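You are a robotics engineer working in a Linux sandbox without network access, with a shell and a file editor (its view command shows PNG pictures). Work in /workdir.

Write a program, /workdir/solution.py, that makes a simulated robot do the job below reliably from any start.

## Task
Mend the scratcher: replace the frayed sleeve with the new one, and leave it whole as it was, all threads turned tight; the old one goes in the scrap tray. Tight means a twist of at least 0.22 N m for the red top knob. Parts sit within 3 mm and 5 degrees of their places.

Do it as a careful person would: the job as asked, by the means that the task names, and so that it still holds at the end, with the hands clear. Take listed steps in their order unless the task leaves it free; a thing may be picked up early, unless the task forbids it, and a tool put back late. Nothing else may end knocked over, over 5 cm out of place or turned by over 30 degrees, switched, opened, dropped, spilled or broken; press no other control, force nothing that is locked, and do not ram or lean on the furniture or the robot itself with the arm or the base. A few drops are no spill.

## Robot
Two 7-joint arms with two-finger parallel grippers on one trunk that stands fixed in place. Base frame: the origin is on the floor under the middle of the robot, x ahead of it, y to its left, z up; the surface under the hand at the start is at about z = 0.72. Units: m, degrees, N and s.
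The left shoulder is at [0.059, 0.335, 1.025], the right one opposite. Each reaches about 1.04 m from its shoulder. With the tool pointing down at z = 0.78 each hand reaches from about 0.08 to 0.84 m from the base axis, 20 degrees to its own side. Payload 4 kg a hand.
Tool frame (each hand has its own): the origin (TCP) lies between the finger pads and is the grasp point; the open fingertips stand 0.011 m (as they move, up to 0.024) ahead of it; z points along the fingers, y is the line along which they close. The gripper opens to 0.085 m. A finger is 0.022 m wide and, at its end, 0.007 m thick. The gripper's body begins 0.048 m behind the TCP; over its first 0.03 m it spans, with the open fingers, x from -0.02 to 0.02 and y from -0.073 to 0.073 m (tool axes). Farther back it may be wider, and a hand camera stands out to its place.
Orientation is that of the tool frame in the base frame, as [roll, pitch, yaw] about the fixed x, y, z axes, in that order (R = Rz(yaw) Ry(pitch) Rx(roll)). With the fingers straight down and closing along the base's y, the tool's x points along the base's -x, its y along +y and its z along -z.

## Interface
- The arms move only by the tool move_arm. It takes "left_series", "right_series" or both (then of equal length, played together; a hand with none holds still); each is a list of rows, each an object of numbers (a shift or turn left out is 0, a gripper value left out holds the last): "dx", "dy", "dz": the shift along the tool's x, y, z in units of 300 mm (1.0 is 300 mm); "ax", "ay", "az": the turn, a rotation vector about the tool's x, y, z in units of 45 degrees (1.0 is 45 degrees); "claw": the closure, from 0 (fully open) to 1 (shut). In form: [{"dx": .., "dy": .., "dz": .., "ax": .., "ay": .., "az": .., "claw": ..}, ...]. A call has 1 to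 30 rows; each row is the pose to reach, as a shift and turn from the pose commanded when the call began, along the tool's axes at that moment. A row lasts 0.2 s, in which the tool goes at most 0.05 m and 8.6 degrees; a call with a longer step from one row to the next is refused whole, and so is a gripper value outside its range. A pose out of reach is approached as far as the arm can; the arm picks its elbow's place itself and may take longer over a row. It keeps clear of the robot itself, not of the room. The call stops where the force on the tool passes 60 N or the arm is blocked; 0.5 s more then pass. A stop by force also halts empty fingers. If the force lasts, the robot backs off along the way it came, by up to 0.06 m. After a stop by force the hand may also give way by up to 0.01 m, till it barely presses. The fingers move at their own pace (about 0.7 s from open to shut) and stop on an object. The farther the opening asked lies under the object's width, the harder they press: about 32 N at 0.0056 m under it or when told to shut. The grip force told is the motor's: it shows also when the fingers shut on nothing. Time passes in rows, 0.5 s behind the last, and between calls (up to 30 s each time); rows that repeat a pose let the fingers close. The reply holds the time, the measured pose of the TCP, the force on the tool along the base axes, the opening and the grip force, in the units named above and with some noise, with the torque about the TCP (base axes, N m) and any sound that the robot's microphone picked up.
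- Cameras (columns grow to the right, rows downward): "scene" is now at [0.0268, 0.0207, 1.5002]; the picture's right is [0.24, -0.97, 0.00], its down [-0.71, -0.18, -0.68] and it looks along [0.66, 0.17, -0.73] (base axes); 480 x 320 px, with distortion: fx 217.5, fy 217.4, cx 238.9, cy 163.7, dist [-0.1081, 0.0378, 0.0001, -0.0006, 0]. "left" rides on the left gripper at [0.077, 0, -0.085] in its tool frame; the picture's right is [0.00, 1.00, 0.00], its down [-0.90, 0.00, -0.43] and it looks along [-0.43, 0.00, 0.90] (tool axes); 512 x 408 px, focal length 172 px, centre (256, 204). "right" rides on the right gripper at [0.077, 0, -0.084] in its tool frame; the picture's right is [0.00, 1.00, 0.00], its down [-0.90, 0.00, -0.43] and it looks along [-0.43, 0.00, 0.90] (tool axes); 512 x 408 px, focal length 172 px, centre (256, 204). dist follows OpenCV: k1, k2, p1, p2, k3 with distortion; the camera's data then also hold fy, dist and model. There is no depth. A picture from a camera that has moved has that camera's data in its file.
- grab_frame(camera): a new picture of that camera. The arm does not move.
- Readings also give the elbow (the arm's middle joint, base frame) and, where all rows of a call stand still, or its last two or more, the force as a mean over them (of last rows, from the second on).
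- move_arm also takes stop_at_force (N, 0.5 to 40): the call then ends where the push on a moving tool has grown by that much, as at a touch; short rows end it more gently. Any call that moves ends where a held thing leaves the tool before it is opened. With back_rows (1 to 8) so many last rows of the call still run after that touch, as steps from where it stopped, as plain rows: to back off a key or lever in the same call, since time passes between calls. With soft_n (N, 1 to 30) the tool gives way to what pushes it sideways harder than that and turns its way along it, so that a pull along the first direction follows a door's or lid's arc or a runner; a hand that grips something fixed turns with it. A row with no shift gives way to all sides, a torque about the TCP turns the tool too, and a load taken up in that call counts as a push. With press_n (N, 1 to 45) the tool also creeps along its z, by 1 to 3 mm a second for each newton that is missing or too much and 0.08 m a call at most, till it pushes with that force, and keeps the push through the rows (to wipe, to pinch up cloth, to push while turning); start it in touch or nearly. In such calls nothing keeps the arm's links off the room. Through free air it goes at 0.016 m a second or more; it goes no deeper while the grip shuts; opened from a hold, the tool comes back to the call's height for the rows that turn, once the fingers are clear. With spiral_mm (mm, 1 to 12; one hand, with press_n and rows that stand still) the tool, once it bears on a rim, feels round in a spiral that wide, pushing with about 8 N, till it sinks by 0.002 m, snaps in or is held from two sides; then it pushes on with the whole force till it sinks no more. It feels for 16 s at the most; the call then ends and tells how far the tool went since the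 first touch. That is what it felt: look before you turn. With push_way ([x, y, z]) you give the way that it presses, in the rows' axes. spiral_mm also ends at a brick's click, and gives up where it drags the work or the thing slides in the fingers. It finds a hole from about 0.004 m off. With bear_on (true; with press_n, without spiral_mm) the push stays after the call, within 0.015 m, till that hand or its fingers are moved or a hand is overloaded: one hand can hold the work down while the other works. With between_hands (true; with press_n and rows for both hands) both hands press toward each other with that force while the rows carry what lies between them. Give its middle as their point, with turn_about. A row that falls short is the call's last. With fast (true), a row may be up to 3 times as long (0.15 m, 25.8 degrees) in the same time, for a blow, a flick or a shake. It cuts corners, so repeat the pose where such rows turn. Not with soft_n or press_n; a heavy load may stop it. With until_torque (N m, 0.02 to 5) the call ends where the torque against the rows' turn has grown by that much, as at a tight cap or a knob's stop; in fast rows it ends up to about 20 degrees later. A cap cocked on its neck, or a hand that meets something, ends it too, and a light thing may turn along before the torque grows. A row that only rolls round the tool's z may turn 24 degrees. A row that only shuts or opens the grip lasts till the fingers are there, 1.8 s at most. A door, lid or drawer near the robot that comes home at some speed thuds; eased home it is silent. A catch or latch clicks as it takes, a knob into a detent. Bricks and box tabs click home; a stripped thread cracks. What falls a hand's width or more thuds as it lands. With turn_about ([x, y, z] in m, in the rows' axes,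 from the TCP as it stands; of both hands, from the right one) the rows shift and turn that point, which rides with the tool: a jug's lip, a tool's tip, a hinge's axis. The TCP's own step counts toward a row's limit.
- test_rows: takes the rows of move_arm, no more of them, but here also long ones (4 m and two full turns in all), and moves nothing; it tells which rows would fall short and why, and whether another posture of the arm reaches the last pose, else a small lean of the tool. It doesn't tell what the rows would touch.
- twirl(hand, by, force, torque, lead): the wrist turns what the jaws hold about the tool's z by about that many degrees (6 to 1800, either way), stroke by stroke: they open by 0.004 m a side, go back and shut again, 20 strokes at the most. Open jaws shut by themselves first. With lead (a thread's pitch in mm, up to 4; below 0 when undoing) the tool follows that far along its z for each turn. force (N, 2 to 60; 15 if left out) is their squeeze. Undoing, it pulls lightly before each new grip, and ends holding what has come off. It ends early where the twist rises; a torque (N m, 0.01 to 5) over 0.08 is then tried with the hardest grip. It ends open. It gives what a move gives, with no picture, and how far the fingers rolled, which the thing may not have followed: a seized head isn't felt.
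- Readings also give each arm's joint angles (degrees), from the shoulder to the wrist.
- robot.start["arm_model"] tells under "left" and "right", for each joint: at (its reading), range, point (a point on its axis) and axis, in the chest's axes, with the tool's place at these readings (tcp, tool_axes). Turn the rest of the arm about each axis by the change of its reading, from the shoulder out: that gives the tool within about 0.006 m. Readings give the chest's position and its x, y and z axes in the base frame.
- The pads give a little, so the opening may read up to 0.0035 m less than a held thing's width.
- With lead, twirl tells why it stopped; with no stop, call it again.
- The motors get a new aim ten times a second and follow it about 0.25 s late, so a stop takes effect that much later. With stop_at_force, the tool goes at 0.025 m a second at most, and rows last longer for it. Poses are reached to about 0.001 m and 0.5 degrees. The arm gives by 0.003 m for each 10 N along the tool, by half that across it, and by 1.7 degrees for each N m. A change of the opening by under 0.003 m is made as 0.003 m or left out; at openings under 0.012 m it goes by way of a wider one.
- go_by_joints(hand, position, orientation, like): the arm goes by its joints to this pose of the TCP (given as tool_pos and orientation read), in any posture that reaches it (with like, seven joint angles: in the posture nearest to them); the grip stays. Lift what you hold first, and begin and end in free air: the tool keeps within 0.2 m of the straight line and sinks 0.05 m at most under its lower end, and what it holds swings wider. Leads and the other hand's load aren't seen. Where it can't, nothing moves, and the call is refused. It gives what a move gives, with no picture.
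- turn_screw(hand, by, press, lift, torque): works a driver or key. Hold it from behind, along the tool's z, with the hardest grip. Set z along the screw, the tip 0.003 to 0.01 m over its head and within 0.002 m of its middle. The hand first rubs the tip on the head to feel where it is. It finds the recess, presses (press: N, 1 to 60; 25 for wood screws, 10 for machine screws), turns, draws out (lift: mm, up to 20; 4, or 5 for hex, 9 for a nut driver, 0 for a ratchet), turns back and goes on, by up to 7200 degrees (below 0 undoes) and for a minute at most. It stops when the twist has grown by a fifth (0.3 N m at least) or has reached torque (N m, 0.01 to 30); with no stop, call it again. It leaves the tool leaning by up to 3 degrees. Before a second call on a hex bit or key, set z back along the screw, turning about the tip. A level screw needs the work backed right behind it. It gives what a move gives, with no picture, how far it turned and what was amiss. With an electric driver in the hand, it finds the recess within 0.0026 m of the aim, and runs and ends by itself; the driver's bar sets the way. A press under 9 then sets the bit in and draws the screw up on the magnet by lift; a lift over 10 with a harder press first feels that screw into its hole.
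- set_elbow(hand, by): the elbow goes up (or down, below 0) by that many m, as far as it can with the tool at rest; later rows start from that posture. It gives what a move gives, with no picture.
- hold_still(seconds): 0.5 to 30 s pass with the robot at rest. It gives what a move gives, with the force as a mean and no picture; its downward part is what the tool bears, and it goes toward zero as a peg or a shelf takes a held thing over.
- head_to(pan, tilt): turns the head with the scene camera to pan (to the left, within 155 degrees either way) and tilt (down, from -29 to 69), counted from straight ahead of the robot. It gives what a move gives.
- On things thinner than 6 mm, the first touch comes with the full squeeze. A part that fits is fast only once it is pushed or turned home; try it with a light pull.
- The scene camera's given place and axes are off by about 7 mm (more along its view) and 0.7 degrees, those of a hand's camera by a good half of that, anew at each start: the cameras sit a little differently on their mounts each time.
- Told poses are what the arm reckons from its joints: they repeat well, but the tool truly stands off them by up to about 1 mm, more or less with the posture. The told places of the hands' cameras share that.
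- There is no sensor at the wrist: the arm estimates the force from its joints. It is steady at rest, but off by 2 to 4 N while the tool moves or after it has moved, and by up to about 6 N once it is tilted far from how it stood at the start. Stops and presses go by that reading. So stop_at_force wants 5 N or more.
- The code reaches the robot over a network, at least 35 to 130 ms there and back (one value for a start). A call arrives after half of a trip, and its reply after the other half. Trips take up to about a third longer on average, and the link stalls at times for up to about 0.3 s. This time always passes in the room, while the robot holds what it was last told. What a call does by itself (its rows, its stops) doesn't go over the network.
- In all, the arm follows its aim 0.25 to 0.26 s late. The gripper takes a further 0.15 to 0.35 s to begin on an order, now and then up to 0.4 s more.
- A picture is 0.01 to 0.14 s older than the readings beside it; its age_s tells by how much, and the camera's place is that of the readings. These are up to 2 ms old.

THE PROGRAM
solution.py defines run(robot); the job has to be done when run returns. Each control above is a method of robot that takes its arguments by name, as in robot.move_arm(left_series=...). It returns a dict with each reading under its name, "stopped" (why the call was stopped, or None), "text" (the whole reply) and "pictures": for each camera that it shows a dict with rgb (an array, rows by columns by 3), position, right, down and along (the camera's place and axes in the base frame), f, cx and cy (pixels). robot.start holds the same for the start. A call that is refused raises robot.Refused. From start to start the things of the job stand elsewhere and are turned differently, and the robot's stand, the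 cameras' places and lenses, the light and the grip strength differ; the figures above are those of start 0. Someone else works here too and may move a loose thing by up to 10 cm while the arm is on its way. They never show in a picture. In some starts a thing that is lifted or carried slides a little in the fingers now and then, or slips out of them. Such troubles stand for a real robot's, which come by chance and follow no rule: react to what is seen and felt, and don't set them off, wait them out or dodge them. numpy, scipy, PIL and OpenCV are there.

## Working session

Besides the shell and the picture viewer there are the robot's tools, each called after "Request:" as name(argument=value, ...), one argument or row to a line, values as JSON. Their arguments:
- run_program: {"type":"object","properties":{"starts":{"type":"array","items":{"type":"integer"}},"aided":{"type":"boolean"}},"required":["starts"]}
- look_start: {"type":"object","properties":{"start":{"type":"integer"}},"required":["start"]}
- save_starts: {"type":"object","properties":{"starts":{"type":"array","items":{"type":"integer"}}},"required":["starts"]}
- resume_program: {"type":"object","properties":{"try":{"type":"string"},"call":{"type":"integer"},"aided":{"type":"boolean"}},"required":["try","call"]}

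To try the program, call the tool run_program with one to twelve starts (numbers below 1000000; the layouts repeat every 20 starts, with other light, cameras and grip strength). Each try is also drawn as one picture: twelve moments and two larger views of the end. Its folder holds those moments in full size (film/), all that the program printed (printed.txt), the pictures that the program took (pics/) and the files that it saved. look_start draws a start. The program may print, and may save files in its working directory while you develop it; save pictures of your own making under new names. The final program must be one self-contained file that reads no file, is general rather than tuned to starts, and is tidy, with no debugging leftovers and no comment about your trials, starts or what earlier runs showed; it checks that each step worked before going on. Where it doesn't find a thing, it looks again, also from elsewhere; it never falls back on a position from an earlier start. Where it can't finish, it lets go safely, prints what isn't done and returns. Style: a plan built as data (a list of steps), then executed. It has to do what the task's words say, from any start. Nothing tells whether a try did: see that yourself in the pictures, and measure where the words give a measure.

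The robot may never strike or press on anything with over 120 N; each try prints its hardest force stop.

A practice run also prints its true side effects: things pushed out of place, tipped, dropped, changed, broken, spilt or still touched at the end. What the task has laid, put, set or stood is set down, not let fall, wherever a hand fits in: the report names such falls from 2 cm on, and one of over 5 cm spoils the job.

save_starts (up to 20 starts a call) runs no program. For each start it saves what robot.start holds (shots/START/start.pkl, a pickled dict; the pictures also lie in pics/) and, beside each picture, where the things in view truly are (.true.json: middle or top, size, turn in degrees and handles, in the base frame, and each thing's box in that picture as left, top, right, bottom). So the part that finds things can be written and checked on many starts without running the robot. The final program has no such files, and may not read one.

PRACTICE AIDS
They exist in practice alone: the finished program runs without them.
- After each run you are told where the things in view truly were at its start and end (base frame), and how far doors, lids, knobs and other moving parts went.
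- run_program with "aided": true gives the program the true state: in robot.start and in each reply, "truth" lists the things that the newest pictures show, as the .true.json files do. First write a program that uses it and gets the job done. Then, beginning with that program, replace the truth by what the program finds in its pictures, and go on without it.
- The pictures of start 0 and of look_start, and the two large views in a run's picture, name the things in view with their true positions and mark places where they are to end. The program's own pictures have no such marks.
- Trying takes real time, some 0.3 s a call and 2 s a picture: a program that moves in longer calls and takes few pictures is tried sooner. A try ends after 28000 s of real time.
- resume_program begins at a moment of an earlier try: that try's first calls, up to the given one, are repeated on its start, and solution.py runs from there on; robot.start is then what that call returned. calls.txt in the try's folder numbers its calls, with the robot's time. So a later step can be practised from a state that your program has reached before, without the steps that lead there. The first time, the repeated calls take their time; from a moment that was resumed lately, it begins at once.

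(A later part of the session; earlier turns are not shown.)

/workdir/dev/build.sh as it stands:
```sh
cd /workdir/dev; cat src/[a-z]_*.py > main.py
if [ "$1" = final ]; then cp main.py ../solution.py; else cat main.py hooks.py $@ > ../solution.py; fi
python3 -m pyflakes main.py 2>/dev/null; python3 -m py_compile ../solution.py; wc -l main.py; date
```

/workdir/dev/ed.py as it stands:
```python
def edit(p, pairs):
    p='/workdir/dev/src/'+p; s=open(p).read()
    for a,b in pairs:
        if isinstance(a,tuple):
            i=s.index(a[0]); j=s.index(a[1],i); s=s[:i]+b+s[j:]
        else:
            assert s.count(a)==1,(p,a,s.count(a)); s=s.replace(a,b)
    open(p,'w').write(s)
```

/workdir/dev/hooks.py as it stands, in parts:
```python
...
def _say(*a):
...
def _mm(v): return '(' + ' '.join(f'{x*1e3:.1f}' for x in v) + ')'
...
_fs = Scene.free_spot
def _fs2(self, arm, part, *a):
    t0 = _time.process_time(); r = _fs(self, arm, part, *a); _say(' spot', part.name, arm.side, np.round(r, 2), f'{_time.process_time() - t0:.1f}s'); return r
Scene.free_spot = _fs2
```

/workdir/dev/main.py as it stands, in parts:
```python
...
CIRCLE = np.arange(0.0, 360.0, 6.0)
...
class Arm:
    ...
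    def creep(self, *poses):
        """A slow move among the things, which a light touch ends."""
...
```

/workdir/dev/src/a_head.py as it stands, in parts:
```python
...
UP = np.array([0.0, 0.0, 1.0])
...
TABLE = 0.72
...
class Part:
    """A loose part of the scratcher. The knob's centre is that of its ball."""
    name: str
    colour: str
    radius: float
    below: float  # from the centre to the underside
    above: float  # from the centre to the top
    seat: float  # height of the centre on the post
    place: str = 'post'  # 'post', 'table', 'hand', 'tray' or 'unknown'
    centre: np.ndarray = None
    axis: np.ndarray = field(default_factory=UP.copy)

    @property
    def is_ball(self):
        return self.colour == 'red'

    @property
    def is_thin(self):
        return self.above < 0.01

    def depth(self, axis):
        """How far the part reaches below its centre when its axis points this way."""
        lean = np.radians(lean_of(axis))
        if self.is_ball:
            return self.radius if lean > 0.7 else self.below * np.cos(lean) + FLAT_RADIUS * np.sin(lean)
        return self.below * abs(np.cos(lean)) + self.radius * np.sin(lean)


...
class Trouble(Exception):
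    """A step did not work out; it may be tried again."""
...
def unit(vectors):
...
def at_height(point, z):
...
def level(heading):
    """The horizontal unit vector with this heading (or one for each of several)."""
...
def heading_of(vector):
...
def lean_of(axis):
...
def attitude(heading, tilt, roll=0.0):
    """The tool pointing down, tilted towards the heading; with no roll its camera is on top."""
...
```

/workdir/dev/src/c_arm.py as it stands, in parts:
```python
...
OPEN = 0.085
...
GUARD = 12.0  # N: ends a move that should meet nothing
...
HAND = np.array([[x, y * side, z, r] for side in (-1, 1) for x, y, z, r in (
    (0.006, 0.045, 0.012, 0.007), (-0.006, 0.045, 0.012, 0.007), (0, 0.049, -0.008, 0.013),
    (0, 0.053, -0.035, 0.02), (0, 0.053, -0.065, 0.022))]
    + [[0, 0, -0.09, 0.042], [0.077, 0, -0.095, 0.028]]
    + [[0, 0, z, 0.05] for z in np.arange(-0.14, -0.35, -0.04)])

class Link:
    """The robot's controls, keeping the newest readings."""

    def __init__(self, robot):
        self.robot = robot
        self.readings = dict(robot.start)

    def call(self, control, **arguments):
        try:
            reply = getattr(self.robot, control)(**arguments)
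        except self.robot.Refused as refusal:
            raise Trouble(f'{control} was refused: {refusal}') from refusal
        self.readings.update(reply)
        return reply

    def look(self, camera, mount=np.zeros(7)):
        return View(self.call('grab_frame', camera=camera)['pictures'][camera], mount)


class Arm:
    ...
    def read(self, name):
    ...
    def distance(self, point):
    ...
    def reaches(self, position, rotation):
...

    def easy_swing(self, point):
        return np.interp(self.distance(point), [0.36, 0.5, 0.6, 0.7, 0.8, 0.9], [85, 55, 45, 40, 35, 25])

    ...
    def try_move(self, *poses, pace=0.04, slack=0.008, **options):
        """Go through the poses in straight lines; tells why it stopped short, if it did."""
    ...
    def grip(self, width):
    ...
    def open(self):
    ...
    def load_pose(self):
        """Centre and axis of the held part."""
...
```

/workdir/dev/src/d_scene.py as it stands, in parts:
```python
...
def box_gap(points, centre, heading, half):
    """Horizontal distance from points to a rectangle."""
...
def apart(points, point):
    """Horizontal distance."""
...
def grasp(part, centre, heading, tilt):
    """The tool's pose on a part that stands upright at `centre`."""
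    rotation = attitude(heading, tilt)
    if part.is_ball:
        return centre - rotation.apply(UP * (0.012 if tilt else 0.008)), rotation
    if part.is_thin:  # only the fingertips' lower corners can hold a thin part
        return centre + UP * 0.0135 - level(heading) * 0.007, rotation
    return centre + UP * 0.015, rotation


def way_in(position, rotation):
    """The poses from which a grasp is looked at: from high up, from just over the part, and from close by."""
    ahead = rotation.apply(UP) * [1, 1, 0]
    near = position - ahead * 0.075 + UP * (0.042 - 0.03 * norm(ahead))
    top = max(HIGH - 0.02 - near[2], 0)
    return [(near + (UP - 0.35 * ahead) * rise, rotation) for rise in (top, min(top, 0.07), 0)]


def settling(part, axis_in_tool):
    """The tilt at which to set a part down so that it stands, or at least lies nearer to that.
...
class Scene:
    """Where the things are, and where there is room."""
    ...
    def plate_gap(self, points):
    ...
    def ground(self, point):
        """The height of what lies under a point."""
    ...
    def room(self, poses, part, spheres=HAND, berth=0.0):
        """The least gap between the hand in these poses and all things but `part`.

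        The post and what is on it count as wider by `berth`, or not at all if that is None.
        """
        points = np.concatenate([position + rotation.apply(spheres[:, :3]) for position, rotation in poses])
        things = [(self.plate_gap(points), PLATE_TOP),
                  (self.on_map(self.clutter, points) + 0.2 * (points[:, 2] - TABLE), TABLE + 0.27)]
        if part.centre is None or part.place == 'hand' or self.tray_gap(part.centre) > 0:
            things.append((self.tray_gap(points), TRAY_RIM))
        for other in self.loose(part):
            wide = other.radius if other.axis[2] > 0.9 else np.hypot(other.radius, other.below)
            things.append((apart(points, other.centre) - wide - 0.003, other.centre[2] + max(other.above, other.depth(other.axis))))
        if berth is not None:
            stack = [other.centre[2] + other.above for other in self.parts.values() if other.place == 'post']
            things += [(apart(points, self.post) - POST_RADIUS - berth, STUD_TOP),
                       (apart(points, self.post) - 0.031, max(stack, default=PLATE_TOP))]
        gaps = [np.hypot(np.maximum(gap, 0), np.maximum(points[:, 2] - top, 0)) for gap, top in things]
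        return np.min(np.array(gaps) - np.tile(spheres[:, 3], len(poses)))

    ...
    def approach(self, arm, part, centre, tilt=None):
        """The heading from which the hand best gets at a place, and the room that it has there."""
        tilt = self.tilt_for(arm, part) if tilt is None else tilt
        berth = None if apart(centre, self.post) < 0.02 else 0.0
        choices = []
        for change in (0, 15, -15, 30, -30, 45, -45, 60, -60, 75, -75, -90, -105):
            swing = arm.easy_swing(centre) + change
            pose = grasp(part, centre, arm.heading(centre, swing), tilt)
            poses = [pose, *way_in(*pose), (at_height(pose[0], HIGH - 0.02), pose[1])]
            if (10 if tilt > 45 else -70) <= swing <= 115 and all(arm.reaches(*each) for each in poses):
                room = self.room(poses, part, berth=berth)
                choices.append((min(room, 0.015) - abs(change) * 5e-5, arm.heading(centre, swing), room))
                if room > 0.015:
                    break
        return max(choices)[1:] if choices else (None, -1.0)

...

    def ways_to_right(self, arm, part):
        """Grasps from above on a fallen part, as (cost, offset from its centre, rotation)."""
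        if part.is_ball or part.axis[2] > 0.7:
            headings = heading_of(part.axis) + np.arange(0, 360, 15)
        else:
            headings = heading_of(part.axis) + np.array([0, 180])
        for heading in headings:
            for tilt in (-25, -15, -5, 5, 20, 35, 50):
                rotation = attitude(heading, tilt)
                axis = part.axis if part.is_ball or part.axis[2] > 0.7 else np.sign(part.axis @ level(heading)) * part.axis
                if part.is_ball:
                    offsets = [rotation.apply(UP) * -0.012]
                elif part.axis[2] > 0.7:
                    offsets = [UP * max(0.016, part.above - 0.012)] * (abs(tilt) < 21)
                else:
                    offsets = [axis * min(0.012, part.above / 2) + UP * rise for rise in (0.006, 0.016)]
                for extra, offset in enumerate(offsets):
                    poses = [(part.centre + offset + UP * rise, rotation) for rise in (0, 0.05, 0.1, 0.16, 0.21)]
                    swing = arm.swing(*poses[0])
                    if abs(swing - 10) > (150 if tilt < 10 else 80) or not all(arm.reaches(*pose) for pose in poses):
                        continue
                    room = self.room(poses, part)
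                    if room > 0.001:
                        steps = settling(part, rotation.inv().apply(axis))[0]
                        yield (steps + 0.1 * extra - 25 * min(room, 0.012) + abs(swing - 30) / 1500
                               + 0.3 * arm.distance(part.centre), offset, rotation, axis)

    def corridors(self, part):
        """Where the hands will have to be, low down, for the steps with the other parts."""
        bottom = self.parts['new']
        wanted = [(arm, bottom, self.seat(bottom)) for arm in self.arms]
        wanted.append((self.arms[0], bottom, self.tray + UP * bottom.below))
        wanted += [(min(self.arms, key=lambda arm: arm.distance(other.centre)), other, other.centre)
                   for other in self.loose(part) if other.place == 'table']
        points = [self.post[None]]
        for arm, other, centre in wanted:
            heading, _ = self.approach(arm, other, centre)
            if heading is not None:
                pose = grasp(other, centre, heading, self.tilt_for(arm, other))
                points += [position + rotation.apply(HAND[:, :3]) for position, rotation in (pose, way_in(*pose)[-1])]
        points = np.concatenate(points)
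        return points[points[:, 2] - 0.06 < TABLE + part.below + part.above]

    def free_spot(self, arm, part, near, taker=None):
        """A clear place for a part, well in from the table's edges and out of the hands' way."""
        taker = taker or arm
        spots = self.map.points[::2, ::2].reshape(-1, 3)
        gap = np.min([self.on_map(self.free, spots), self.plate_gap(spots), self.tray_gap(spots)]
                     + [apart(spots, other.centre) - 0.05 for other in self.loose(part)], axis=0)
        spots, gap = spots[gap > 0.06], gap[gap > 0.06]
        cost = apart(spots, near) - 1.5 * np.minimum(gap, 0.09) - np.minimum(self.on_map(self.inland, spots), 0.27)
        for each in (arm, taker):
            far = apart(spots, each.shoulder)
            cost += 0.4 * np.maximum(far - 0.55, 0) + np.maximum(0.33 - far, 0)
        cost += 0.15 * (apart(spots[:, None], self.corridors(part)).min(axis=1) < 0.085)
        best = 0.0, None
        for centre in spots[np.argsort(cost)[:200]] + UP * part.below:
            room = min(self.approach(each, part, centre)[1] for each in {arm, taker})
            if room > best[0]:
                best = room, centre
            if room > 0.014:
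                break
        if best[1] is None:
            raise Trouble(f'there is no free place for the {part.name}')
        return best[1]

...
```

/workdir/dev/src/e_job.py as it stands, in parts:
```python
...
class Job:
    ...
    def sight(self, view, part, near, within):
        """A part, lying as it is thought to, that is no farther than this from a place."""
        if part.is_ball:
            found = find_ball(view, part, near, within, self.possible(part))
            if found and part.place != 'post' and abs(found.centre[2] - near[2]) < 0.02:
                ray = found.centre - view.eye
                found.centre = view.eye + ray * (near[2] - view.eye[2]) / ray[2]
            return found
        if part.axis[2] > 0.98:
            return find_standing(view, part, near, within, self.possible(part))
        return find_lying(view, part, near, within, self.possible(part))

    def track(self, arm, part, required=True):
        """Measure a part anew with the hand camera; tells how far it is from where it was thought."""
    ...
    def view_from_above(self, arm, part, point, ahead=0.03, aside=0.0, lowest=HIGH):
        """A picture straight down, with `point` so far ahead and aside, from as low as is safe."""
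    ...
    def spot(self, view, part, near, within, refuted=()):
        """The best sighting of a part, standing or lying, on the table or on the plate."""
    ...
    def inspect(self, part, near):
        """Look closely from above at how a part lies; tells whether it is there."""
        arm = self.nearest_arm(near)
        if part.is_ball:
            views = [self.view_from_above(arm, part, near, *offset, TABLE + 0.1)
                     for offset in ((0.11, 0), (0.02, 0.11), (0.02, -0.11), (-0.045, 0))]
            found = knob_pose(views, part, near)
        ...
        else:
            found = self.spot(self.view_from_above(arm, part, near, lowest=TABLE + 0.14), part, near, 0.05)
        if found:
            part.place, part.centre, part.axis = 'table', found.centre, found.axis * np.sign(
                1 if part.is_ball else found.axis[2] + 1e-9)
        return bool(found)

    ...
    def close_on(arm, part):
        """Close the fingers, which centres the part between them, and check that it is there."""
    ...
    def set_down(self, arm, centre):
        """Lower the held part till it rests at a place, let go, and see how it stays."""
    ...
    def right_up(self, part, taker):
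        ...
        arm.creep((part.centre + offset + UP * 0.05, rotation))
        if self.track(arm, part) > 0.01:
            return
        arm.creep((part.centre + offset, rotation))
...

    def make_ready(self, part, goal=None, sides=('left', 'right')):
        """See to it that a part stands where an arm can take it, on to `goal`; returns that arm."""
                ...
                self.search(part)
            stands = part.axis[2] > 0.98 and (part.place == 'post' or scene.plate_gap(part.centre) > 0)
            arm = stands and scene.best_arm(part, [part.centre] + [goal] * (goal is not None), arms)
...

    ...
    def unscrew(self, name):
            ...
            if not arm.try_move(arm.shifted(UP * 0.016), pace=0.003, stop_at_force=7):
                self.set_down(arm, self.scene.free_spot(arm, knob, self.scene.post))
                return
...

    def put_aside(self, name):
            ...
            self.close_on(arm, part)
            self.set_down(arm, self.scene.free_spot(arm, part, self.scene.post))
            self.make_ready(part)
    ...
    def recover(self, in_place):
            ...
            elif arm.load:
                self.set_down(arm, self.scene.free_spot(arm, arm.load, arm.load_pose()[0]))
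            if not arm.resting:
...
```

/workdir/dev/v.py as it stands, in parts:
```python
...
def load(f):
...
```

```bash
cd /workdir && head -c 29000 dev/src/b_vision.py
```

```text
# ---------------------------------------------------------------- pictures

# Round the right half of the gripper in a hand camera's picture: columns from the middle, and rows.
GRIPPER = np.array([(0, 315), (55, 315), (55, 225), (85, 225), (120, 262), (185, 280), (256, 355), (256, 410)])


class View:
    """A picture and its camera's pose.

    `mount` corrects the camera: a shift, a turn, and how much its blur shrinks outlines.
    """

    def __init__(self, picture, mount=np.zeros(7)):
        told = np.array([picture['right'], picture['down'], picture['along']], float)
        self.picture, self.shrink = picture, mount[6]
        self.axes = Rotation.from_rotvec(mount[3:6]).as_matrix() @ told
        self.eye = np.array(picture['position'], float) + mount[:3] @ told
        self.focal = np.array([picture['f'], picture.get('fy', picture['f'])], float)
        self.middle = np.array([picture['cx'], picture['cy']], float) - 0.5
        self.k1, self.k2 = picture.get('dist', (0.0, 0.0))[:2]

        rgb = picture['rgb'].astype(np.float32)
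        red, green, blue = np.moveaxis(np.log(cv2.GaussianBlur(rgb, (0, 0), 0.7) + 12), -1, 0)
        self.tone = np.dstack([red - green, red - blue, green])  # redness, warmth, brightness
        self.wood = self._table_tone()
        mixed = rgb @ np.float32([[0.25, 1, 0], [0.25, -1, 1], [0.25, 0, -1]])
        self.mixed = cv2.GaussianBlur(mixed, (0, 0), 0.6) * np.float32(170 / np.exp(self.wood[2]))
        self.clear = self._unhidden()

    def _table_tone(self):
        """The tone of the wood: of all that lies about the table's middle it is the warmest."""
        tones = Grid(np.array([0.55, 0.0, TABLE]), 0.4, 0.01).read(self, self.tone).reshape(-1, 3)
        tones = tones[(tones[:, 2] > 2) & (tones[:, 0] < 0.65)]
        if len(tones) < 50:
            tones = self.tone.reshape(-1, 3)
        return np.median(tones[tones[:, 1] > np.percentile(tones[:, 1], 92) - 0.3], axis=0)

    def _unhidden(self):
        """Zero on the colourless gripper, which reaches into a hand camera's picture."""
        gripper = np.zeros(self.tone.shape[:2], np.uint8)
        if not self.k1:
            cv2.fillPoly(gripper, [np.vstack([GRIPPER, GRIPPER[::-1] * [-1, 1]]) + [256, 0]], 1)
        gripper &= (self.colour('grey') > 0.5)
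        return 1 - cv2.dilate(cv2.medianBlur(gripper, 5), np.ones((5, 5))).astype(np.float32)

    def _bend(self, flat):
        square = np.minimum(np.sum(flat ** 2, axis=-1, keepdims=True), 3.0)
        return 1 + self.k1 * square + self.k2 * square ** 2

    def pixels(self, points):
        seen = (points - self.eye) @ self.axes.T
        flat = seen[..., :2] / np.maximum(seen[..., 2:], 1e-3)
        return flat * self._bend(flat) * self.focal + self.middle

    def rays(self, pixels):
        flat = bent = (np.asarray(pixels, float) - self.middle) / self.focal
        for _ in range(8):
            flat = bent / self._bend(flat)
        return unit(np.concatenate([flat, np.ones_like(flat[..., :1])], axis=-1)) @ self.axes

    @staticmethod
    def sample(image, pixels, how=cv2.INTER_LINEAR):
        grid = np.clip(pixels, -1e4, 1e4).astype(np.float32)
        return cv2.remap(image, grid if grid.ndim == 3 else grid[None], None, how).reshape(
            grid.shape[:-1] + image.shape[2:])

    def colour(self, name):
        """How well each pixel matches a colour, from 0 to 1, judged against the table's wood."""
        redness, warmth, light = np.moveaxis(self.tone - self.wood, -1, 0)
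        margins = {
            'red': [redness - 0.42],
            'blue': [-warmth - self.wood[1] / 2 - 0.55, -redness - 0.3],
            'green': [-redness - 0.6, warmth - redness + 0.3],
            'grey': [-warmth - 0.29, self.tone[..., 1] + 0.35],
            'wood': [0.35 - abs(redness), 0.5 - abs(warmth)],
            'brown': [0.3 - abs(redness), 0.55 - abs(warmth), -light - 0.3],
            'beige': [0.02 - redness, redness + 0.4, 0.45 - abs(warmth), light + 0.45],
        }[name]
        return np.clip(np.min(margins, axis=0) / 0.2 + 0.5, 0, 1).astype(np.float32)

    def rope(self, colour):
        """How much each pixel looks like rope of this colour, which is far rougher than wood."""
        light = self.tone[..., 2]
        rough = cv2.medianBlur(cv2.GaussianBlur(abs(light - cv2.GaussianBlur(light, (0, 0), 1.2)), (0, 0), 1), 5)
        rough /= np.percentile(rough[self.colour('wood') > 0.9], 50)
        return np.clip((rough - 1.5) / 2, 0, 1) * cv2.GaussianBlur(self.colour(colour), (0, 0), 1)

    def trace(self, points, tangents):
        """An outline's pixels, and the directions along it and across it in the picture."""
        pixels = self.pixels(points)
        along = unit(self.pixels(points + 1e-4 * tangents) - pixels)
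        return pixels, along, along[:, ::-1] * [1, -1]

    def strength(self, points, tangents, shifts):
        """For each shift of an outline: how well it lies on edges, from 0 to 1."""
        normal, pixels = self.trace(points, tangents)[2], self.pixels(points + shifts[:, None])
        slope = norm(self.sample(self.mixed, pixels + 0.7 * normal) - self.sample(self.mixed, pixels - 0.7 * normal))
        return np.mean(slope / (slope + 15), axis=1)

    def edges(self, points, tangents, reach):
        """For points of an outline: the nearby edge's pixel, its normal, and two flags."""
        pixels, along, normal = self.trace(points, tangents)
        steps = np.arange(-round(2 * reach) - 2, round(2 * reach) + 3) / 2
        probes = pixels[:, None] + steps[:, None] * normal[:, None]
        profile = sum(self.sample(self.mixed, probes + side * along[:, None], cv2.INTER_CUBIC)
                      for side in (-1, 0, 1)) / 3
        slope = norm(profile[:, 2:] - profile[:, :-2])
        before, here, after = slope[:, :-2], slope[:, 1:-1], slope[:, 2:]
        peaks = here * (here > before) * (here >= after) * np.exp(-(steps[2:-2] / reach) ** 2)
        pick = np.arange(len(points)), peaks.argmax(axis=1)
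        curve = np.minimum(before[pick] - 2 * here[pick] + after[pick], -1e-6)
        shift = steps[2:-2][pick[1]] + 0.25 * (before[pick] - after[pick]) / curve
        found = pixels + np.clip(shift, -reach, reach)[:, None] * normal
        visible = self.sample(self.clear, pixels) > 0.99
        return found, normal, visible, visible & (peaks[pick] > 4) & (self.sample(self.clear, found) > 0.99)


def anywhere(_points):
    return True


class Grid:
    """A square of cells on a horizontal plane, for looking at a picture as from above."""

    def __init__(self, middle, half, cell):
        ticks = np.arange(-round(half / cell), round(half / cell) + 1) * cell
        self.cell = cell
        self.offsets = np.stack(np.meshgrid(ticks, ticks, [0.0], indexing='ij'), axis=-1)[:, :, 0]
        self.points = self.offsets + middle

    def read(self, view, image):
        return view.sample(image, view.pixels(self.points))

    def best(self, score, within, allowed=anywhere):
        """The highest score no farther than `within` from the middle, and its place."""
        score = np.where((norm(self.offsets) <= within) & allowed(self.points), score, -1.0)
        index = np.unravel_index(score.argmax(), score.shape)
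        return score[index], self.points[index]


def correlate(image, kernel):
    return cv2.filter2D(image.astype(np.float32), -1, kernel.astype(np.float32),
                        borderType=cv2.BORDER_CONSTANT)


# ---------------------------------------------------------------- outlines and their fit

CIRCLE = np.arange(0.0, 360.0, 6.0)


def arc(radius, z, angles):
    return level(angles) * radius + z * UP, level(angles + 90)


def segment(start, end, count):
    return np.linspace(start, end, count), np.tile(unit(end - start), (count, 1))


def joined(pieces):
    return [np.concatenate(column) for column in zip(*pieces)]


def plate_outline(eye):
    """The base plate's silhouette as seen from `eye`, in the plate's own axes."""
    pieces = []
    for side in (0, 90, 180, 270):
        facing = eye @ level(side) > PLATE_HALF
        middle = level(side) * (PLATE_HALF - 0.0005) + UP * (TABLE - PLATE_TOP + 0.001 if facing else -0.0005)
        half = level(side + 90) * (PLATE_HALF - 0.012)
        pieces.append(segment(middle - half, middle + half, 40))
    return joined(pieces)


def cylinder_outline(radius, bottom, top, eye):
    """The rims and sides that an upright cylinder shows to `eye`."""
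    pieces = []
    spread = np.degrees(np.arccos(min(1.0, radius / max(norm(eye[:2]), 1e-6))))
    for z, facing in ((top, eye[2] > top), (bottom, eye[2] < bottom)):
        if facing:
            pieces.append(arc(radius, z, CIRCLE))
        elif spread > 10:
            pieces.append(arc(radius, z, heading_of(eye) + np.arange(4 - spread, spread, 6.0)))
    for side in (-spread, spread) if spread > 10 else ():
        foot = level(heading_of(eye) + side) * radius
        pieces.append(segment(foot + UP * bottom, foot + UP * top, int((top - bottom) * 150) + 3))
    return pieces


def post_outline(eye):
    """The stud, and the rim of the post's end on which it stands."""
    rim = arc(POST_RADIUS, -BEVEL, heading_of(eye) + np.arange(-140, 141, 4.0))
    return joined(cylinder_outline(STUD_RADIUS, 0.0, STUD_TOP - POST_TOP - 0.001, eye) + [rim])


def part_outline(part, eye):
    """The edges that a part shows to `eye`, in the part's own axes."""
    if part.is_ball:
        sine = part.radius / norm(eye)
        facing = turn_between(UP, unit(eye))
        points, tangents = map(facing.apply, arc(part.radius * np.sqrt(1 - sine ** 2), part.radius * sine, CIRCLE))
        kept = points[:, 2] > -part.below
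        return points[kept], tangents[kept]
    end = part.above - BEVEL
    pieces = cylinder_outline(part.radius, -end, end, eye)
    if abs(eye[2]) > part.above:
        pieces.append(arc(BORE, end * np.sign(eye[2]), CIRCLE[::2]))
    if part.is_thin and eye[2] > norm(eye[:2]):  # its sharp bevel shows, and its bore's lower end
        pieces += [arc(part.radius - 0.0017, part.above, heading_of(eye) + np.arange(-72, 73, 6.0)),
                   arc(BORE, -end, heading_of(-eye) + np.arange(-60, 61, 10.0))]
    return joined(pieces)


def fit_outline(view, outline, centre, turn, spread, reaches, frame=Rotation.identity()):
    """Move an outline onto the picture's edges.

    `spread` tells how unsure the three shifts and three turns are, in the axes of `frame`. Returns
    the centre, the rotation and the share of the visible outline that lies on an edge.
    """
    spread = np.array(spread, float) * np.repeat([1, np.pi / 180], 3)

    def pose(x):
        shift, twist = frame.apply((x * spread).reshape(2, 3))
        return centre + shift, Rotation.from_rotvec(twist) * turn

    def misses(x):
        middle, rotation = pose(x)
        return np.sum((view.pixels(middle + rotation.apply(points[good])) - found[good]) * normal[good], axis=1)

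    x = np.zeros(6)
    blur = 0.6 + 0.0004 * view.focal[0] / norm(centre - view.eye)  # pixels by which a right edge may be off
    for reach in blur * np.array(reaches):
        middle, rotation = pose(x)
        points, tangents = outline(rotation.inv().apply(view.eye - middle))
        found, normal, visible, good = view.edges(middle + rotation.apply(points), rotation.apply(tangents), reach)
        if good.sum() < 15:
            return centre, turn, 0.0
        for _ in range(3):
            weight = 1 / np.sqrt(1 + (misses(x) / (0.2 * reach)) ** 2)
            x = least_squares(lambda y: np.concatenate([weight * misses(y), y]), x, method='lm').x
    return (*pose(x), np.sum(abs(misses(x)) < blur) / max(visible.sum(), 0.4 * len(points)))


def fit_part(view, part, centre, axis, spread, reaches=(4, 3, 2, 2), frame=Rotation.identity()):
    centre, turn, share = fit_outline(view, lambda eye: part_outline(part, eye), centre,
                                      turn_between(UP, axis), spread, reaches, frame)
    return centre, turn.apply(UP), share


# ---------------------------------------------------------------- finding things

def find_slab(view, colour, half, middle, within):
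    """The rectangle of this colour that stands out most from the table: score, centre and heading."""
    margin = 1.42 * max(half) + 0.025
    grid = Grid(middle, within + margin, 0.005)
    clear = grid.read(view, view.clear)
    contrast = grid.read(view, view.colour(colour)) * clear + 0.5 * (1 - clear)
    cells = Grid(np.zeros(3), margin, grid.cell).offsets
    matches = []
    for heading in np.arange(0, 90, 5.0) if half[0] == half[1] else np.arange(0, 180, 10.0):
        outside = np.maximum(abs(cells @ level(heading)) - half[0], abs(cells @ level(heading + 90)) - half[1])
        inner, outer = (outside < 0) & (outside > -0.02), (outside > 0) & (outside < 0.02)
        score = correlate(contrast, inner / inner.sum() - outer / outer.sum())
        matches.append((*grid.best(score, within), heading))
    return max(matches, key=lambda match: match[0])


def find_plate(view, near, within):
    """The centre of the base plate's top, where the post stands, and the plate's heading."""
    score, centre, heading = find_slab(view, 'grey', (PLATE_HALF, PLATE_HALF),
                                       at_height(near, PLATE_TOP - 0.008), within)
    centre, turn, share = fit_outline(view, plate_outline, at_height(centre, PLATE_TOP),
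                                      Rotation.from_euler('z', heading, degrees=True),
                                      (0.02, 0.02, 0, 0, 0, 8), (8, 5, 3, 2))
    return (centre, heading_of(turn.apply([1.0, 0, 0]))) if score > 0.3 and share > 0.4 else None


def find_tray(view, near, within):
    """The centre of the scrap tray's floor, and the tray's heading."""
    score, centre, heading = find_slab(view, 'green', TRAY_HALF, at_height(near, TRAY_RIM - 0.005), within)
    return (at_height(centre, TRAY_FLOOR), heading) if score > 0.35 else None


def red_outlines(view):
    """The rays along the outline of each red patch."""
    red = (view.colour('red') > 0.5).astype(np.uint8)
    contours = cv2.findContours(red, cv2.RETR_EXTERNAL, cv2.CHAIN_APPROX_NONE)[0]
    return [view.rays(contour[:, 0]) for contour in contours if cv2.contourArea(contour) > 60]


def find_ball(view, knob, near, within, allowed=anywhere):
    """The red ball nearest to a place, ranged by the size of its outline."""
    balls = []
    for rays in red_outlines(view):
        weight = np.ones(len(rays))
        for _ in range(10):  # the rays that graze a ball form a cone; cuts lie inside it
            cone = np.linalg.lstsq(rays * weight[:, None], weight, rcond=None)[0]
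            opening = np.arccos(min(0.999999, 1 / norm(cone)))
            inside = (opening - np.arccos(np.clip(rays @ unit(cone), -1, 1))) / opening
            weight = 1 / (1 + (np.maximum(inside, 0) / 0.03) ** 2)
        centre = view.eye + unit(cone) * knob.radius / np.sin(opening + 0.3 / view.focal[0])
        if norm(centre - near) > within + 0.15 * norm(centre - view.eye):
            continue
        centre, _, share = fit_part(view, knob, centre, unit(view.eye - centre), (0.02, 0.02, 0.02, 0, 0, 0))
        centre = centre + (centre - view.eye) * view.shrink * norm(centre - view.eye)
        if share > 0.45 and allowed(centre):
            balls.append(Sighting(centre, knob.axis, share))
    return min(balls, key=lambda ball: norm(ball.centre - near), default=None)


def knob_pose(views, knob, near):
    """Centre and axis of the knob, from how its flat cuts its outline and where its hole shows."""
    seen = [(view, ball.centre) for view in views for ball in [find_ball(view, knob, near, 0.025)] if ball]
    if len(seen) < 2:
        return None
    across = [np.eye(3) - np.outer(*[unit(centre - view.eye)] * 2) * 0.98 for view, centre in seen]
    centre = np.linalg.solve(sum(across), sum(flat @ each for flat, (_, each) in zip(across, seen)))
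    heights = np.linspace(1, -1, 1500)
    axes = level(137.5 * np.arange(1500)) * np.sqrt(1 - heights ** 2)[:, None] + heights[:, None] * UP
    cost = np.zeros(len(axes))
    for view, _ in seen:
        sight, distance = unit(centre - view.eye), norm(centre - view.eye)
        sine = knob.radius / distance
        normals = turn_between(UP, sight).apply(level(np.arange(0, 360, 10.0)) * np.sqrt(1 - sine ** 2) - UP * sine)
        rays = min(red_outlines(view), key=lambda each: norm(unit(each.mean(axis=0)) - sight))
        cut = -np.max(rays @ normals.T, axis=0) * distance
        cut -= np.percentile(cut, 35)
        facing = -axes @ normals.T
        rim = knob.below * facing + FLAT_RADIUS * np.sqrt(np.maximum(1 - facing ** 2, 0))
        expected = np.where(facing > knob.below / knob.radius, knob.radius - rim, 0)
        visible = view.sample(view.clear, view.pixels(centre + normals * knob.radius)) > 0.99
        cost += np.mean(np.log1p(((cut - expected) / 0.0012) ** 2) * visible, axis=1)
        red = view.sample(view.tone[..., 0] + view.tone[..., 2], view.pixels(centre - axes * knob.below))
        dark = np.clip((np.median(red) - red - 0.25) / 0.5, 0, 1)
        cost += (0.35 - dark) * np.clip(axes @ sight - 0.3, 0, 0.3)
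    return Sighting(centre, axes[cost.argmin()], -cost.min() / len(seen))


def edge_directions(view, grid):
    """Edge directions on the grid as complex numbers of doubled angle, up to 1 in size."""
    image = grid.read(view, view.mixed)
    along_x, along_y = np.gradient(cv2.GaussianBlur(image, (0, 0), 0.6), axis=(0, 1))
    doubled = np.sum((along_x + 1j * along_y) ** 2, axis=-1)
    return doubled / (abs(doubled) + 12) * grid.read(view, view.clear)


def find_standing(view, part, near, within, allowed=anywhere):
    """A sleeve or collar that stands upright at the height of `near`, by the rings of its top."""
    distance = norm(view.eye - near - UP * part.above)
    grid = Grid(near + UP * part.above, within + 0.04, np.clip(distance / 180, 0.001, 0.0022))
    directions = edge_directions(view, grid)
    cells = Grid(np.zeros(3), 0.035, grid.cell).offsets
    radius, radial = norm(cells), np.exp(2j * np.arctan2(cells[..., 1], cells[..., 0]))
    bands = [np.exp(-((radius - size) / (0.8 * grid.cell)) ** 2) for size in (part.radius, BORE)]
    kernel = radial * sum(band / band.sum() for band in bands) / 2
    rings = correlate(directions.real, kernel.real) + correlate(directions.imag, kernel.imag)
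    face = (radius > BORE + 0.003) & (radius < part.radius - 0.003)
    colour = correlate(grid.read(view, view.colour('blue' if part.colour == 'blue' else 'wood')), face / face.sum())
    score, top = grid.best(rings * np.minimum(1, 2 * colour), within, allowed)
    centre, _, share = fit_part(view, part, top - UP * part.above, UP, (0.004, 0.004, 0.0003, 0, 0, 0), (3, 2, 2))
    least = 0.11 if part.place == 'post' and not part.is_thin else 0.2  # the post hides much of a sleeve's top
    return Sighting(centre, UP, score * share) if score * share > least else None


def find_held(view, part, centre, axis, tool):
    """A sleeve or collar between the pads, where it can only slide and pivot."""
    shifts = tool.apply(Grid(np.zeros(3), 0.016, 0.0008).offsets.reshape(-1, 3)[:, [0, 2, 1]])
    matches = []
    for pivot in np.arange(-24, 25, 2.0):
        turn = Rotation.from_rotvec(tool.apply([0, pivot, 0]), degrees=True) * turn_between(UP, axis)
        points, tangents = map(turn.apply, part_outline(part, turn.inv().apply(view.eye - centre)))
        strength = view.strength(centre + points, tangents, shifts) - 3 * norm(shifts) - 0.002 * abs(pivot)
        matches.append((strength.max(), centre + shifts[strength.argmax()], turn.apply(UP)))
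    _, centre, axis = max(matches, key=lambda match: match[0])
    found = Sighting(*fit_part(view, part, centre, axis, (0.002, 0.001, 0.002, 0.5, 2, 0.5), (1.5, 1.5), tool))
    return found if found.score > 0.5 else None


def find_stud(view, near):
    """The middle of the post's upper end."""
    near, shifts = at_height(near, POST_TOP), Grid(np.zeros(3), 0.009, 0.0005).offsets.reshape(-1, 3)
    points, tangents = post_outline(view.eye - near)
    centre = near + shifts[view.strength(near + points, tangents, shifts).argmax()]
    centre, _, share = fit_outline(view, post_outline, centre, Rotation.identity(), (0.001, 0.001, 0, 0, 0, 0), (1.5,))
    return Sighting(centre, UP, share) if share > 0.5 else None


def fit_lying(view, part, rope, near):
    """The pose of a lying sleeve whose middle is within about 0.02 m of a place."""
    shifts, matches = Grid(np.zeros(3), 0.022, 0.002).offsets.reshape(-1, 3), []
    for axis in level(np.arange(0, 180, 6.0)):
        turn = turn_between(UP, axis)
        points, tangents = map(turn.apply, part_outline(part, turn.inv().apply(view.eye - near)))
        inner, edge, outer = (view.sample(rope, view.pixels(near + scale * points + shifts[:, None])).mean(axis=1)
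                              for scale in (0.5, 0.85, 1.3))
        filled = np.maximum(np.minimum(inner, edge) - outer / 2, 0)
        match = view.strength(near + points, tangents, shifts) * np.sqrt(filled)
        matches.append(Sighting(near + shifts[match.argmax()], axis, match.max()))
    best = best_of(matches)
    centre, axis, share = fit_part(view, part, best.centre, best.axis, (0.002, 0.002, 0.001, 1, 1, 3), (2, 1.5))
    return Sighting(centre, axis, best.score) if best.score > 0.3 and share > 0.35 else None


def find_lying(view, part, near, within, allowed=anywhere):
    """A sleeve that lies on its side with its axis at about the height of `near`."""
    rope, grid = view.rope(part.colour), Grid(near, within + 0.03, 0.004)
    disc = norm(Grid(np.zeros(3), 0.024, grid.cell).offsets) < 0.025
    patches, found = correlate(grid.read(view, rope), disc / disc.sum()), []
    for _ in range(3):
        score, centre = grid.best(patches, within, allowed)
        if score > 0.35:
            found.append(fit_lying(view, part, rope, centre))
            patches[norm(grid.points - centre) < 0.05] = 0
    return best_of(found)


def fit_mount(sightings, height):
    """A hand camera's corrections from (view, centre of the ball as seen) pairs.

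    Also returns the ball's centre, and the worst disagreement that is left among the views.
    """
    def misses(x):
        rows = []
        for view, seen in sightings:
            local = view.axes @ (seen - view.eye)
            miss = Rotation.from_rotvec(x[3:6]).apply(view.axes @ (x[7:] - view.eye) - x[:3])
            miss -= local * (1 + x[6] * norm(local))
            rows.append(miss - 0.6 * (miss @ unit(local)) * unit(local))  # the range counts for less
        return np.array(rows)

    def costs(x):
        return np.concatenate([misses(x).ravel() / 0.0004, x[:3] / 0.004, x[3:6] / 0.007,
                               [x[6] / 0.15, (x[9] - height) / 0.0007]])

    x = least_squares(costs, np.concatenate([np.zeros(7), sightings[0][1]]), method='lm').x
    return x[:7], x[7:], norm(misses(x)).max()
```

```bash
cd /workdir && for s in 24 33; do echo == $s; grep -n "DROP wooden" runs/025_start$s/log.txt | cut -c1-200; grep "see find_standing wooden" runs/025_start$s/log.txt | awk '{print}' | grep -v "/0.0 \|/180.0 " | head -24 | cut -c1-150; done
```

```text
== 24
155:[135 302s] ##   DROP wooden collar z 0.80 -> [0.434, -0.172, 0.74] 31
[123 280s]  see find_standing wooden collar (-0.6 -2.0 0.0) 0.44 lean 0/0 h 0
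[125 283s]  see find_standing wooden collar (-0.7 -1.7 0.1) 0.46 lean 0/0 h 0
[127 287s]  see find_standing wooden collar (-0.4 -1.5 0.1) 0.44 lean 0/0 h 0
[129 290s]  see find_standing wooden collar (-0.6 -1.2 0.3) 0.35 lean 0/0 h 0
[139 312s]  see find_standing wooden collar (-3.4 0.3 -13.0) 0.57 lean 0/31 h 0
[139 312s]  see find_standing wooden collar NONE
[141 314s]  see find_standing wooden collar (-2.4 -0.1 -13.0) 0.47 lean 0/31 h 0
[141 314s]  see find_standing wooden collar NONE
== 33
164:[140 305s] ##   DROP wooden collar z 0.80 -> [0.497, -0.182, 0.741] 32
[113 260s]  see find_standing wooden collar (0.5 0.3 0.0) 0.47 lean 0/0 h 0
[115 262s]  see find_standing wooden collar (0.1 0.2 0.0) 0.47 lean 0/0 h 0
[117 266s]  see find_standing wooden collar (0.3 -0.1 0.0) 0.44 lean 0/0 h 0
[119 270s]  see find_standing wooden collar (0.4 0.3 -0.1) 0.38 lean 0/0 h 0
[126 281s]  see find_standing wooden collar (0.7 -0.2 0.0) 0.42 lean 0/0 h 0
[126 281s]  see find_standing wooden collar NONE
[128 282s]  see find_standing wooden collar (0.7 0.5 0.0) 0.46 lean 0/0 h 0
[130 285s]  see find_standing wooden collar (0.6 -0.4 0.1) 0.49 lean 0/0 h 0
[132 289s]  see find_standing wooden collar (0.3 -1.0 -0.0) 0.43 lean 0/0 h 0
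[134 292s]  see find_standing wooden collar (0.6 0.0 -0.2) 0.40 lean 0/0 h 0
[144 314s]  see find_standing wooden collar (-0.1 2.3 -14.0) 0.58 lean 0/32 h 0
[144 314s]  see find_standing wooden collar NONE
[146 316s]  see find_standing wooden collar (0.5 0.2 -14.0) 0.46 lean 0/32 h 0
[146 316s]  see find_standing wooden collar NONE
```

```bash
cd /workdir && python3 dev/show.py 2 1.3 25:24:139 25:24:141 25:33:144 25:33:146
```

```text
(no output)
```

View /workdir/pics/a.png

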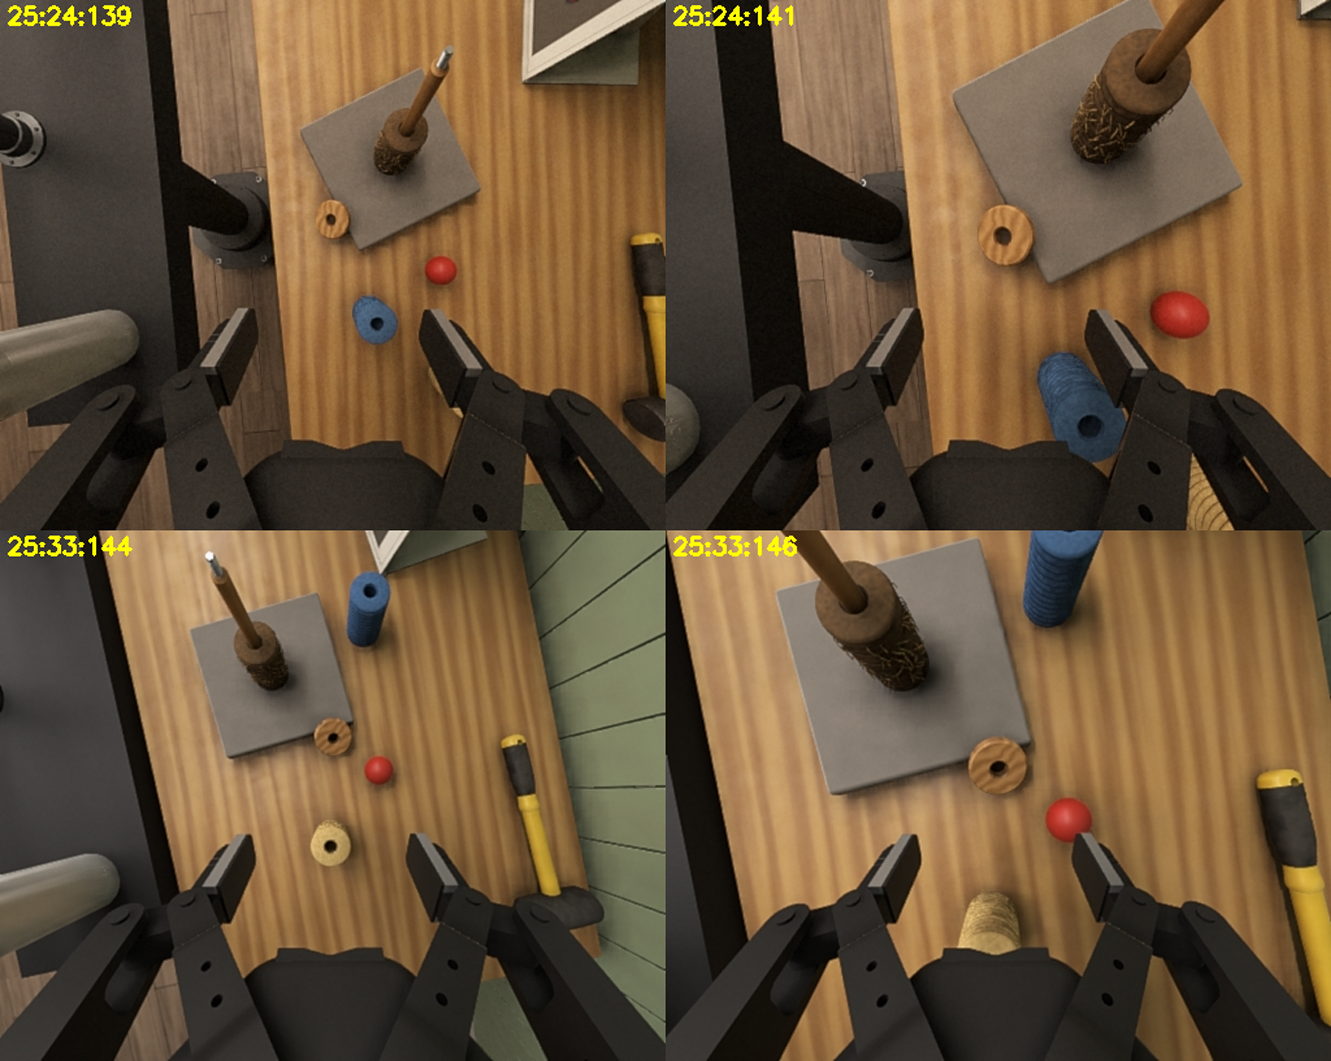

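```bash
cd /workdir && cat > /tmp/e1.py <<'EOF'
exec(open('dev/ed.py').read())
edit('d_scene.py',[
(("    if part.is_thin:  # only the fingertips' lower corners","def way_in"),
'''    if part.is_thin:  # the fingertips' lower corners come down almost to its underside
        sine, cosine = np.sin(np.radians(tilt)), np.cos(np.radians(tilt))
        return centre + UP * (0.019 * cosine + 0.011 * abs(sine) - 0.0045) - level(heading) * 0.008 * sine, rotation
    return centre + UP * 0.015, rotation


'''),
("""            if (10 if tilt > 45 else -70) <= swing <= 115 and all(arm.reaches(*each) for each in poses):""",
 """            if arm.swings(swing, max(tilt, 10)) and all(arm.reaches(*each) for each in poses):"""),
(("    def ways_to_right(self, arm, part):","    def corridors"),
'''    def holds(self, part, heading, tilt):
        """Where a hand so turned can take a fallen part, the best first: its TCP, and the axis of the end held."""
        if part.is_thin:
            flat = at_height(part.centre, self.ground(part.centre) + part.below)
            downhill = unit(at_height(part.axis, 0))
            return [(grasp(part, flat + downhill * shift, heading, tilt)[0], part.axis) for shift in (0, 0.005, 0.01)]
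        if part.is_ball or part.stands:
            return [(grasp(part, part.centre, heading, tilt)[0], part.axis)]
        return [(part.centre + axis * along - attitude(heading, tilt).apply(UP * short), axis)
                for along, short in ((0.012, 0.006), (0.012, 0.014), (0.028, 0.014))
                for axis in (part.axis, -part.axis) if tilt < 40 or axis @ level(heading) < 0]

    def ways_to_right(self, arm, part):
        """Grasps on a fallen or awkwardly placed part, as (cost, offset from its centre, rotation, axis)."""
        fingers = narrowed(part.opening)
        for heading in heading_of(part.axis) + np.arange(0, 360, 15 if part.is_ball or part.stands else 180):
            for tilt in (-25, -15, -5, 5, 20, 35, 50, 62):
                rotation = attitude(heading, tilt)
                for rank, (position, axis) in enumerate(self.holds(part, heading, tilt)):
                    poses = [(position + UP * rise, rotation) for rise in (0, 0.025, 0.05, 0.1, 0.16, 0.21)]
                    swing = arm.swing(*poses[0])
                    if not arm.swings(swing, tilt) or not all(arm.reaches(*pose) for pose in poses):
                        continue
                    room = min(self.room(poses[:2], part, fingers), self.room(poses[2:], part))
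                    if room > -0.015:
                        cramped = 150 * max(0.004 - room, 0) - 25 * min(room, 0.015)
                        strain = abs(swing - 30) / 1500 + 0.3 * arm.distance(part.centre) + 0.05 * rank
                        regrasps = settling(part, rotation.inv().apply(axis))[0]
                        yield regrasps + cramped + strain, position - part.centre, rotation, axis

    def propped(self, part, centre):
        """Centre and axis of a thin part seen at a place, where the plate's edge may prop it up."""
        gap = self.plate_gap(centre)
        if not 0 < gap < part.radius - 0.003:
            return centre, UP
        around = level(CIRCLE)
        downhill = around[self.plate_gap(centre + 0.002 * around).argmax()]
        lean = np.radians(np.interp(gap, [0.006, 0.0145, 0.022, 0.031], [45, 31, 25, 21.5]))
        axis = UP * np.cos(lean) + downhill * np.sin(lean)
        return at_height(centre, TABLE + part.depth(axis)), axis

'''),
('''        """A clear place for a part, well in from the table's edges and out of the hands' way."""
        taker = taker or arm
''','''        """A clear place for the held part, well in from the table's edges and out of the hands' way."""
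        part, taker, tilt = arm.load, taker or arm, settling(arm.load, arm.load_axis)[1]
'''),
("def free_spot(self, arm, part, near, taker=None)","def free_spot(self, arm, near, taker=None)"),
("            room = min(self.approach(each, part, centre)[1] for each in {arm, taker})\n",
 "            room = min(self.approach(arm, part, centre, tilt)[1], self.approach(taker, part, centre)[1])\n"),
("""            wide = other.radius if other.axis[2] > 0.9 else np.hypot(other.radius, other.below)
            things.append((apart(points, other.centre) - wide - 0.003, other.centre[2] + max(other.above, other.depth(other.axis))))
""","""            top = other.centre[2] + max(other.above if other.stands else 0, other.depth(other.axis))
            if other.stands or other.is_ball or other.is_thin:
                things.append((apart(points, other.centre) - other.radius - 0.003, top))
            else:
                half = other.above + 0.003, other.radius + 0.003
                things.append((box_gap(points, other.centre, heading_of(other.axis), half), top))
"""),
])
edit('a_head.py',[
('''    def depth(self, axis):''','''    @property
    def stands(self):
        return self.axis[2] > 0.98

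    @property
    def opening(self):
        """How wide the fingers must be to get round the part where there is little room."""
        return 2 * self.radius + 0.016

    def depth(self, axis):'''),
])
edit('c_arm.py',[
('''

class Link:''','''

def narrowed(opening):
    """The spheres of the hand with its fingers partly closed."""
    spheres = HAND.copy()
    spheres[:, 1] -= np.sign(HAND[:, 1]) * (HAND[:, 2] > -0.02) * (OPEN - opening) / 2
    return spheres


class Link:'''),
('''    def easy_swing(self, point):''','''    @staticmethod
    def swings(swing, tilt):
        """Whether the wrist can take up this swing with the tool so tilted."""
        least, most = (-140, 160) if tilt < 10 else (-70, 115) if tilt <= 45 else (10, 115)
        return least <= swing <= most

    def easy_swing(self, point):'''),
])
edit('e_job.py',[
("        if part.axis[2] > 0.98:\n            return find_standing","        if part.stands:\n            return find_standing"),
("        if part.axis[2] > 0.98:\n            part.centre, part.axis = at_height","        if part.stands:\n            part.centre, part.axis = at_height"),
("stands = part.axis[2] > 0.98 and (","stands = part.stands and ("),
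("""            found = self.spot(self.view_from_above(arm, part, near, lowest=TABLE + 0.14), part, near, 0.05)
""","""            found = self.spot(self.view_from_above(arm, part, near, lowest=TABLE + 0.14), part, near, 0.05)
            if found and part.is_thin:
                found.centre, found.axis = self.scene.propped(part, found.centre)
"""),
(("        if self.track(arm, part) > 0.01:\n            return","    def make_ready"),
'''        if (part.stands or not part.is_thin) and self.track(arm, part) > 0.01:
            return
        arm.grip(part.opening)
        part.place = 'unknown'
        if arm.try_move((part.centre + offset, rotation), pace=0.01, stop_at_force=GUARD):
            arm.missed.append((part.centre + offset, rotation))
            raise Trouble(f'something keeps the hand from the {part.name}')
        self.close_on(arm, part)
        self.set_down(arm, self.scene.free_spot(arm, part.centre, taker))

'''),
("self.scene.free_spot(arm, knob, self.scene.post)","self.scene.free_spot(arm, self.scene.post)"),
("self.scene.free_spot(arm, part, self.scene.post)","self.scene.free_spot(arm, self.scene.post)"),
("self.scene.free_spot(arm, arm.load, arm.load_pose()[0])","self.scene.free_spot(arm, arm.load_pose()[0])"),
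])
s=open('dev/hooks.py').read()
s=s.replace("def _fs2(self, arm, part, *a):\n    t0 = _time.process_time(); r = _fs(self, arm, part, *a); _say(' spot', part.name,","def _fs2(self, arm, *a):\n    t0 = _time.process_time(); r = _fs(self, arm, *a); _say(' spot', arm.load.name,")
s+='''_wr = Scene.ways_to_right
def _wr2(self, arm, part):
    t0 = _time.process_time(); w = list(_wr(self, arm, part))
    if w:
        c, off, rot, ax = min(w, key=lambda x: x[0])
        _say(' ways', part.name, arm.side, len(w), f'cost {c:.2f}', _mm(off), f'tilt {lean_of(rot.apply(-UP)):.0f} swing {arm.swing(part.centre + off, rot):.0f} room {self.room([(part.centre + off, rot)], part, narrowed(part.opening)):.3f} lean {lean_of(ax):.0f} at', np.round(part.centre, 3), f'{_time.process_time() - t0:.1f}s')
    else: _say(' ways', part.name, arm.side, 0)
    return w
Scene.ways_to_right = _wr2
'''
open('dev/hooks.py','w').write(s)
EOF
python3 /tmp/e1.py && sh dev/build.sh exp_drop.py
```

```text
1750 main.py
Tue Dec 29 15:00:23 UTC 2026
```

```bash
cd /workdir && cat > /tmp/e2.py <<'EOF'
exec(open('dev/ed.py').read())
edit('e_job.py',[
("""            arm.missed.append((part.centre + offset, rotation))
""","""            arm.missed.append((part.centre + offset, rotation))
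            arm.creep((part.centre + offset + UP * 0.05, rotation))
"""),
])
EOF
python3 /tmp/e2.py && sh dev/build.sh exp_drop.py && df -h /workdir | tail -1 && du -sh runs
```

```text
1751 main.py
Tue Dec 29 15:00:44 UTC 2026
/dev/vda        252G  5.5G   76G   7% /
4.0G	runs
```

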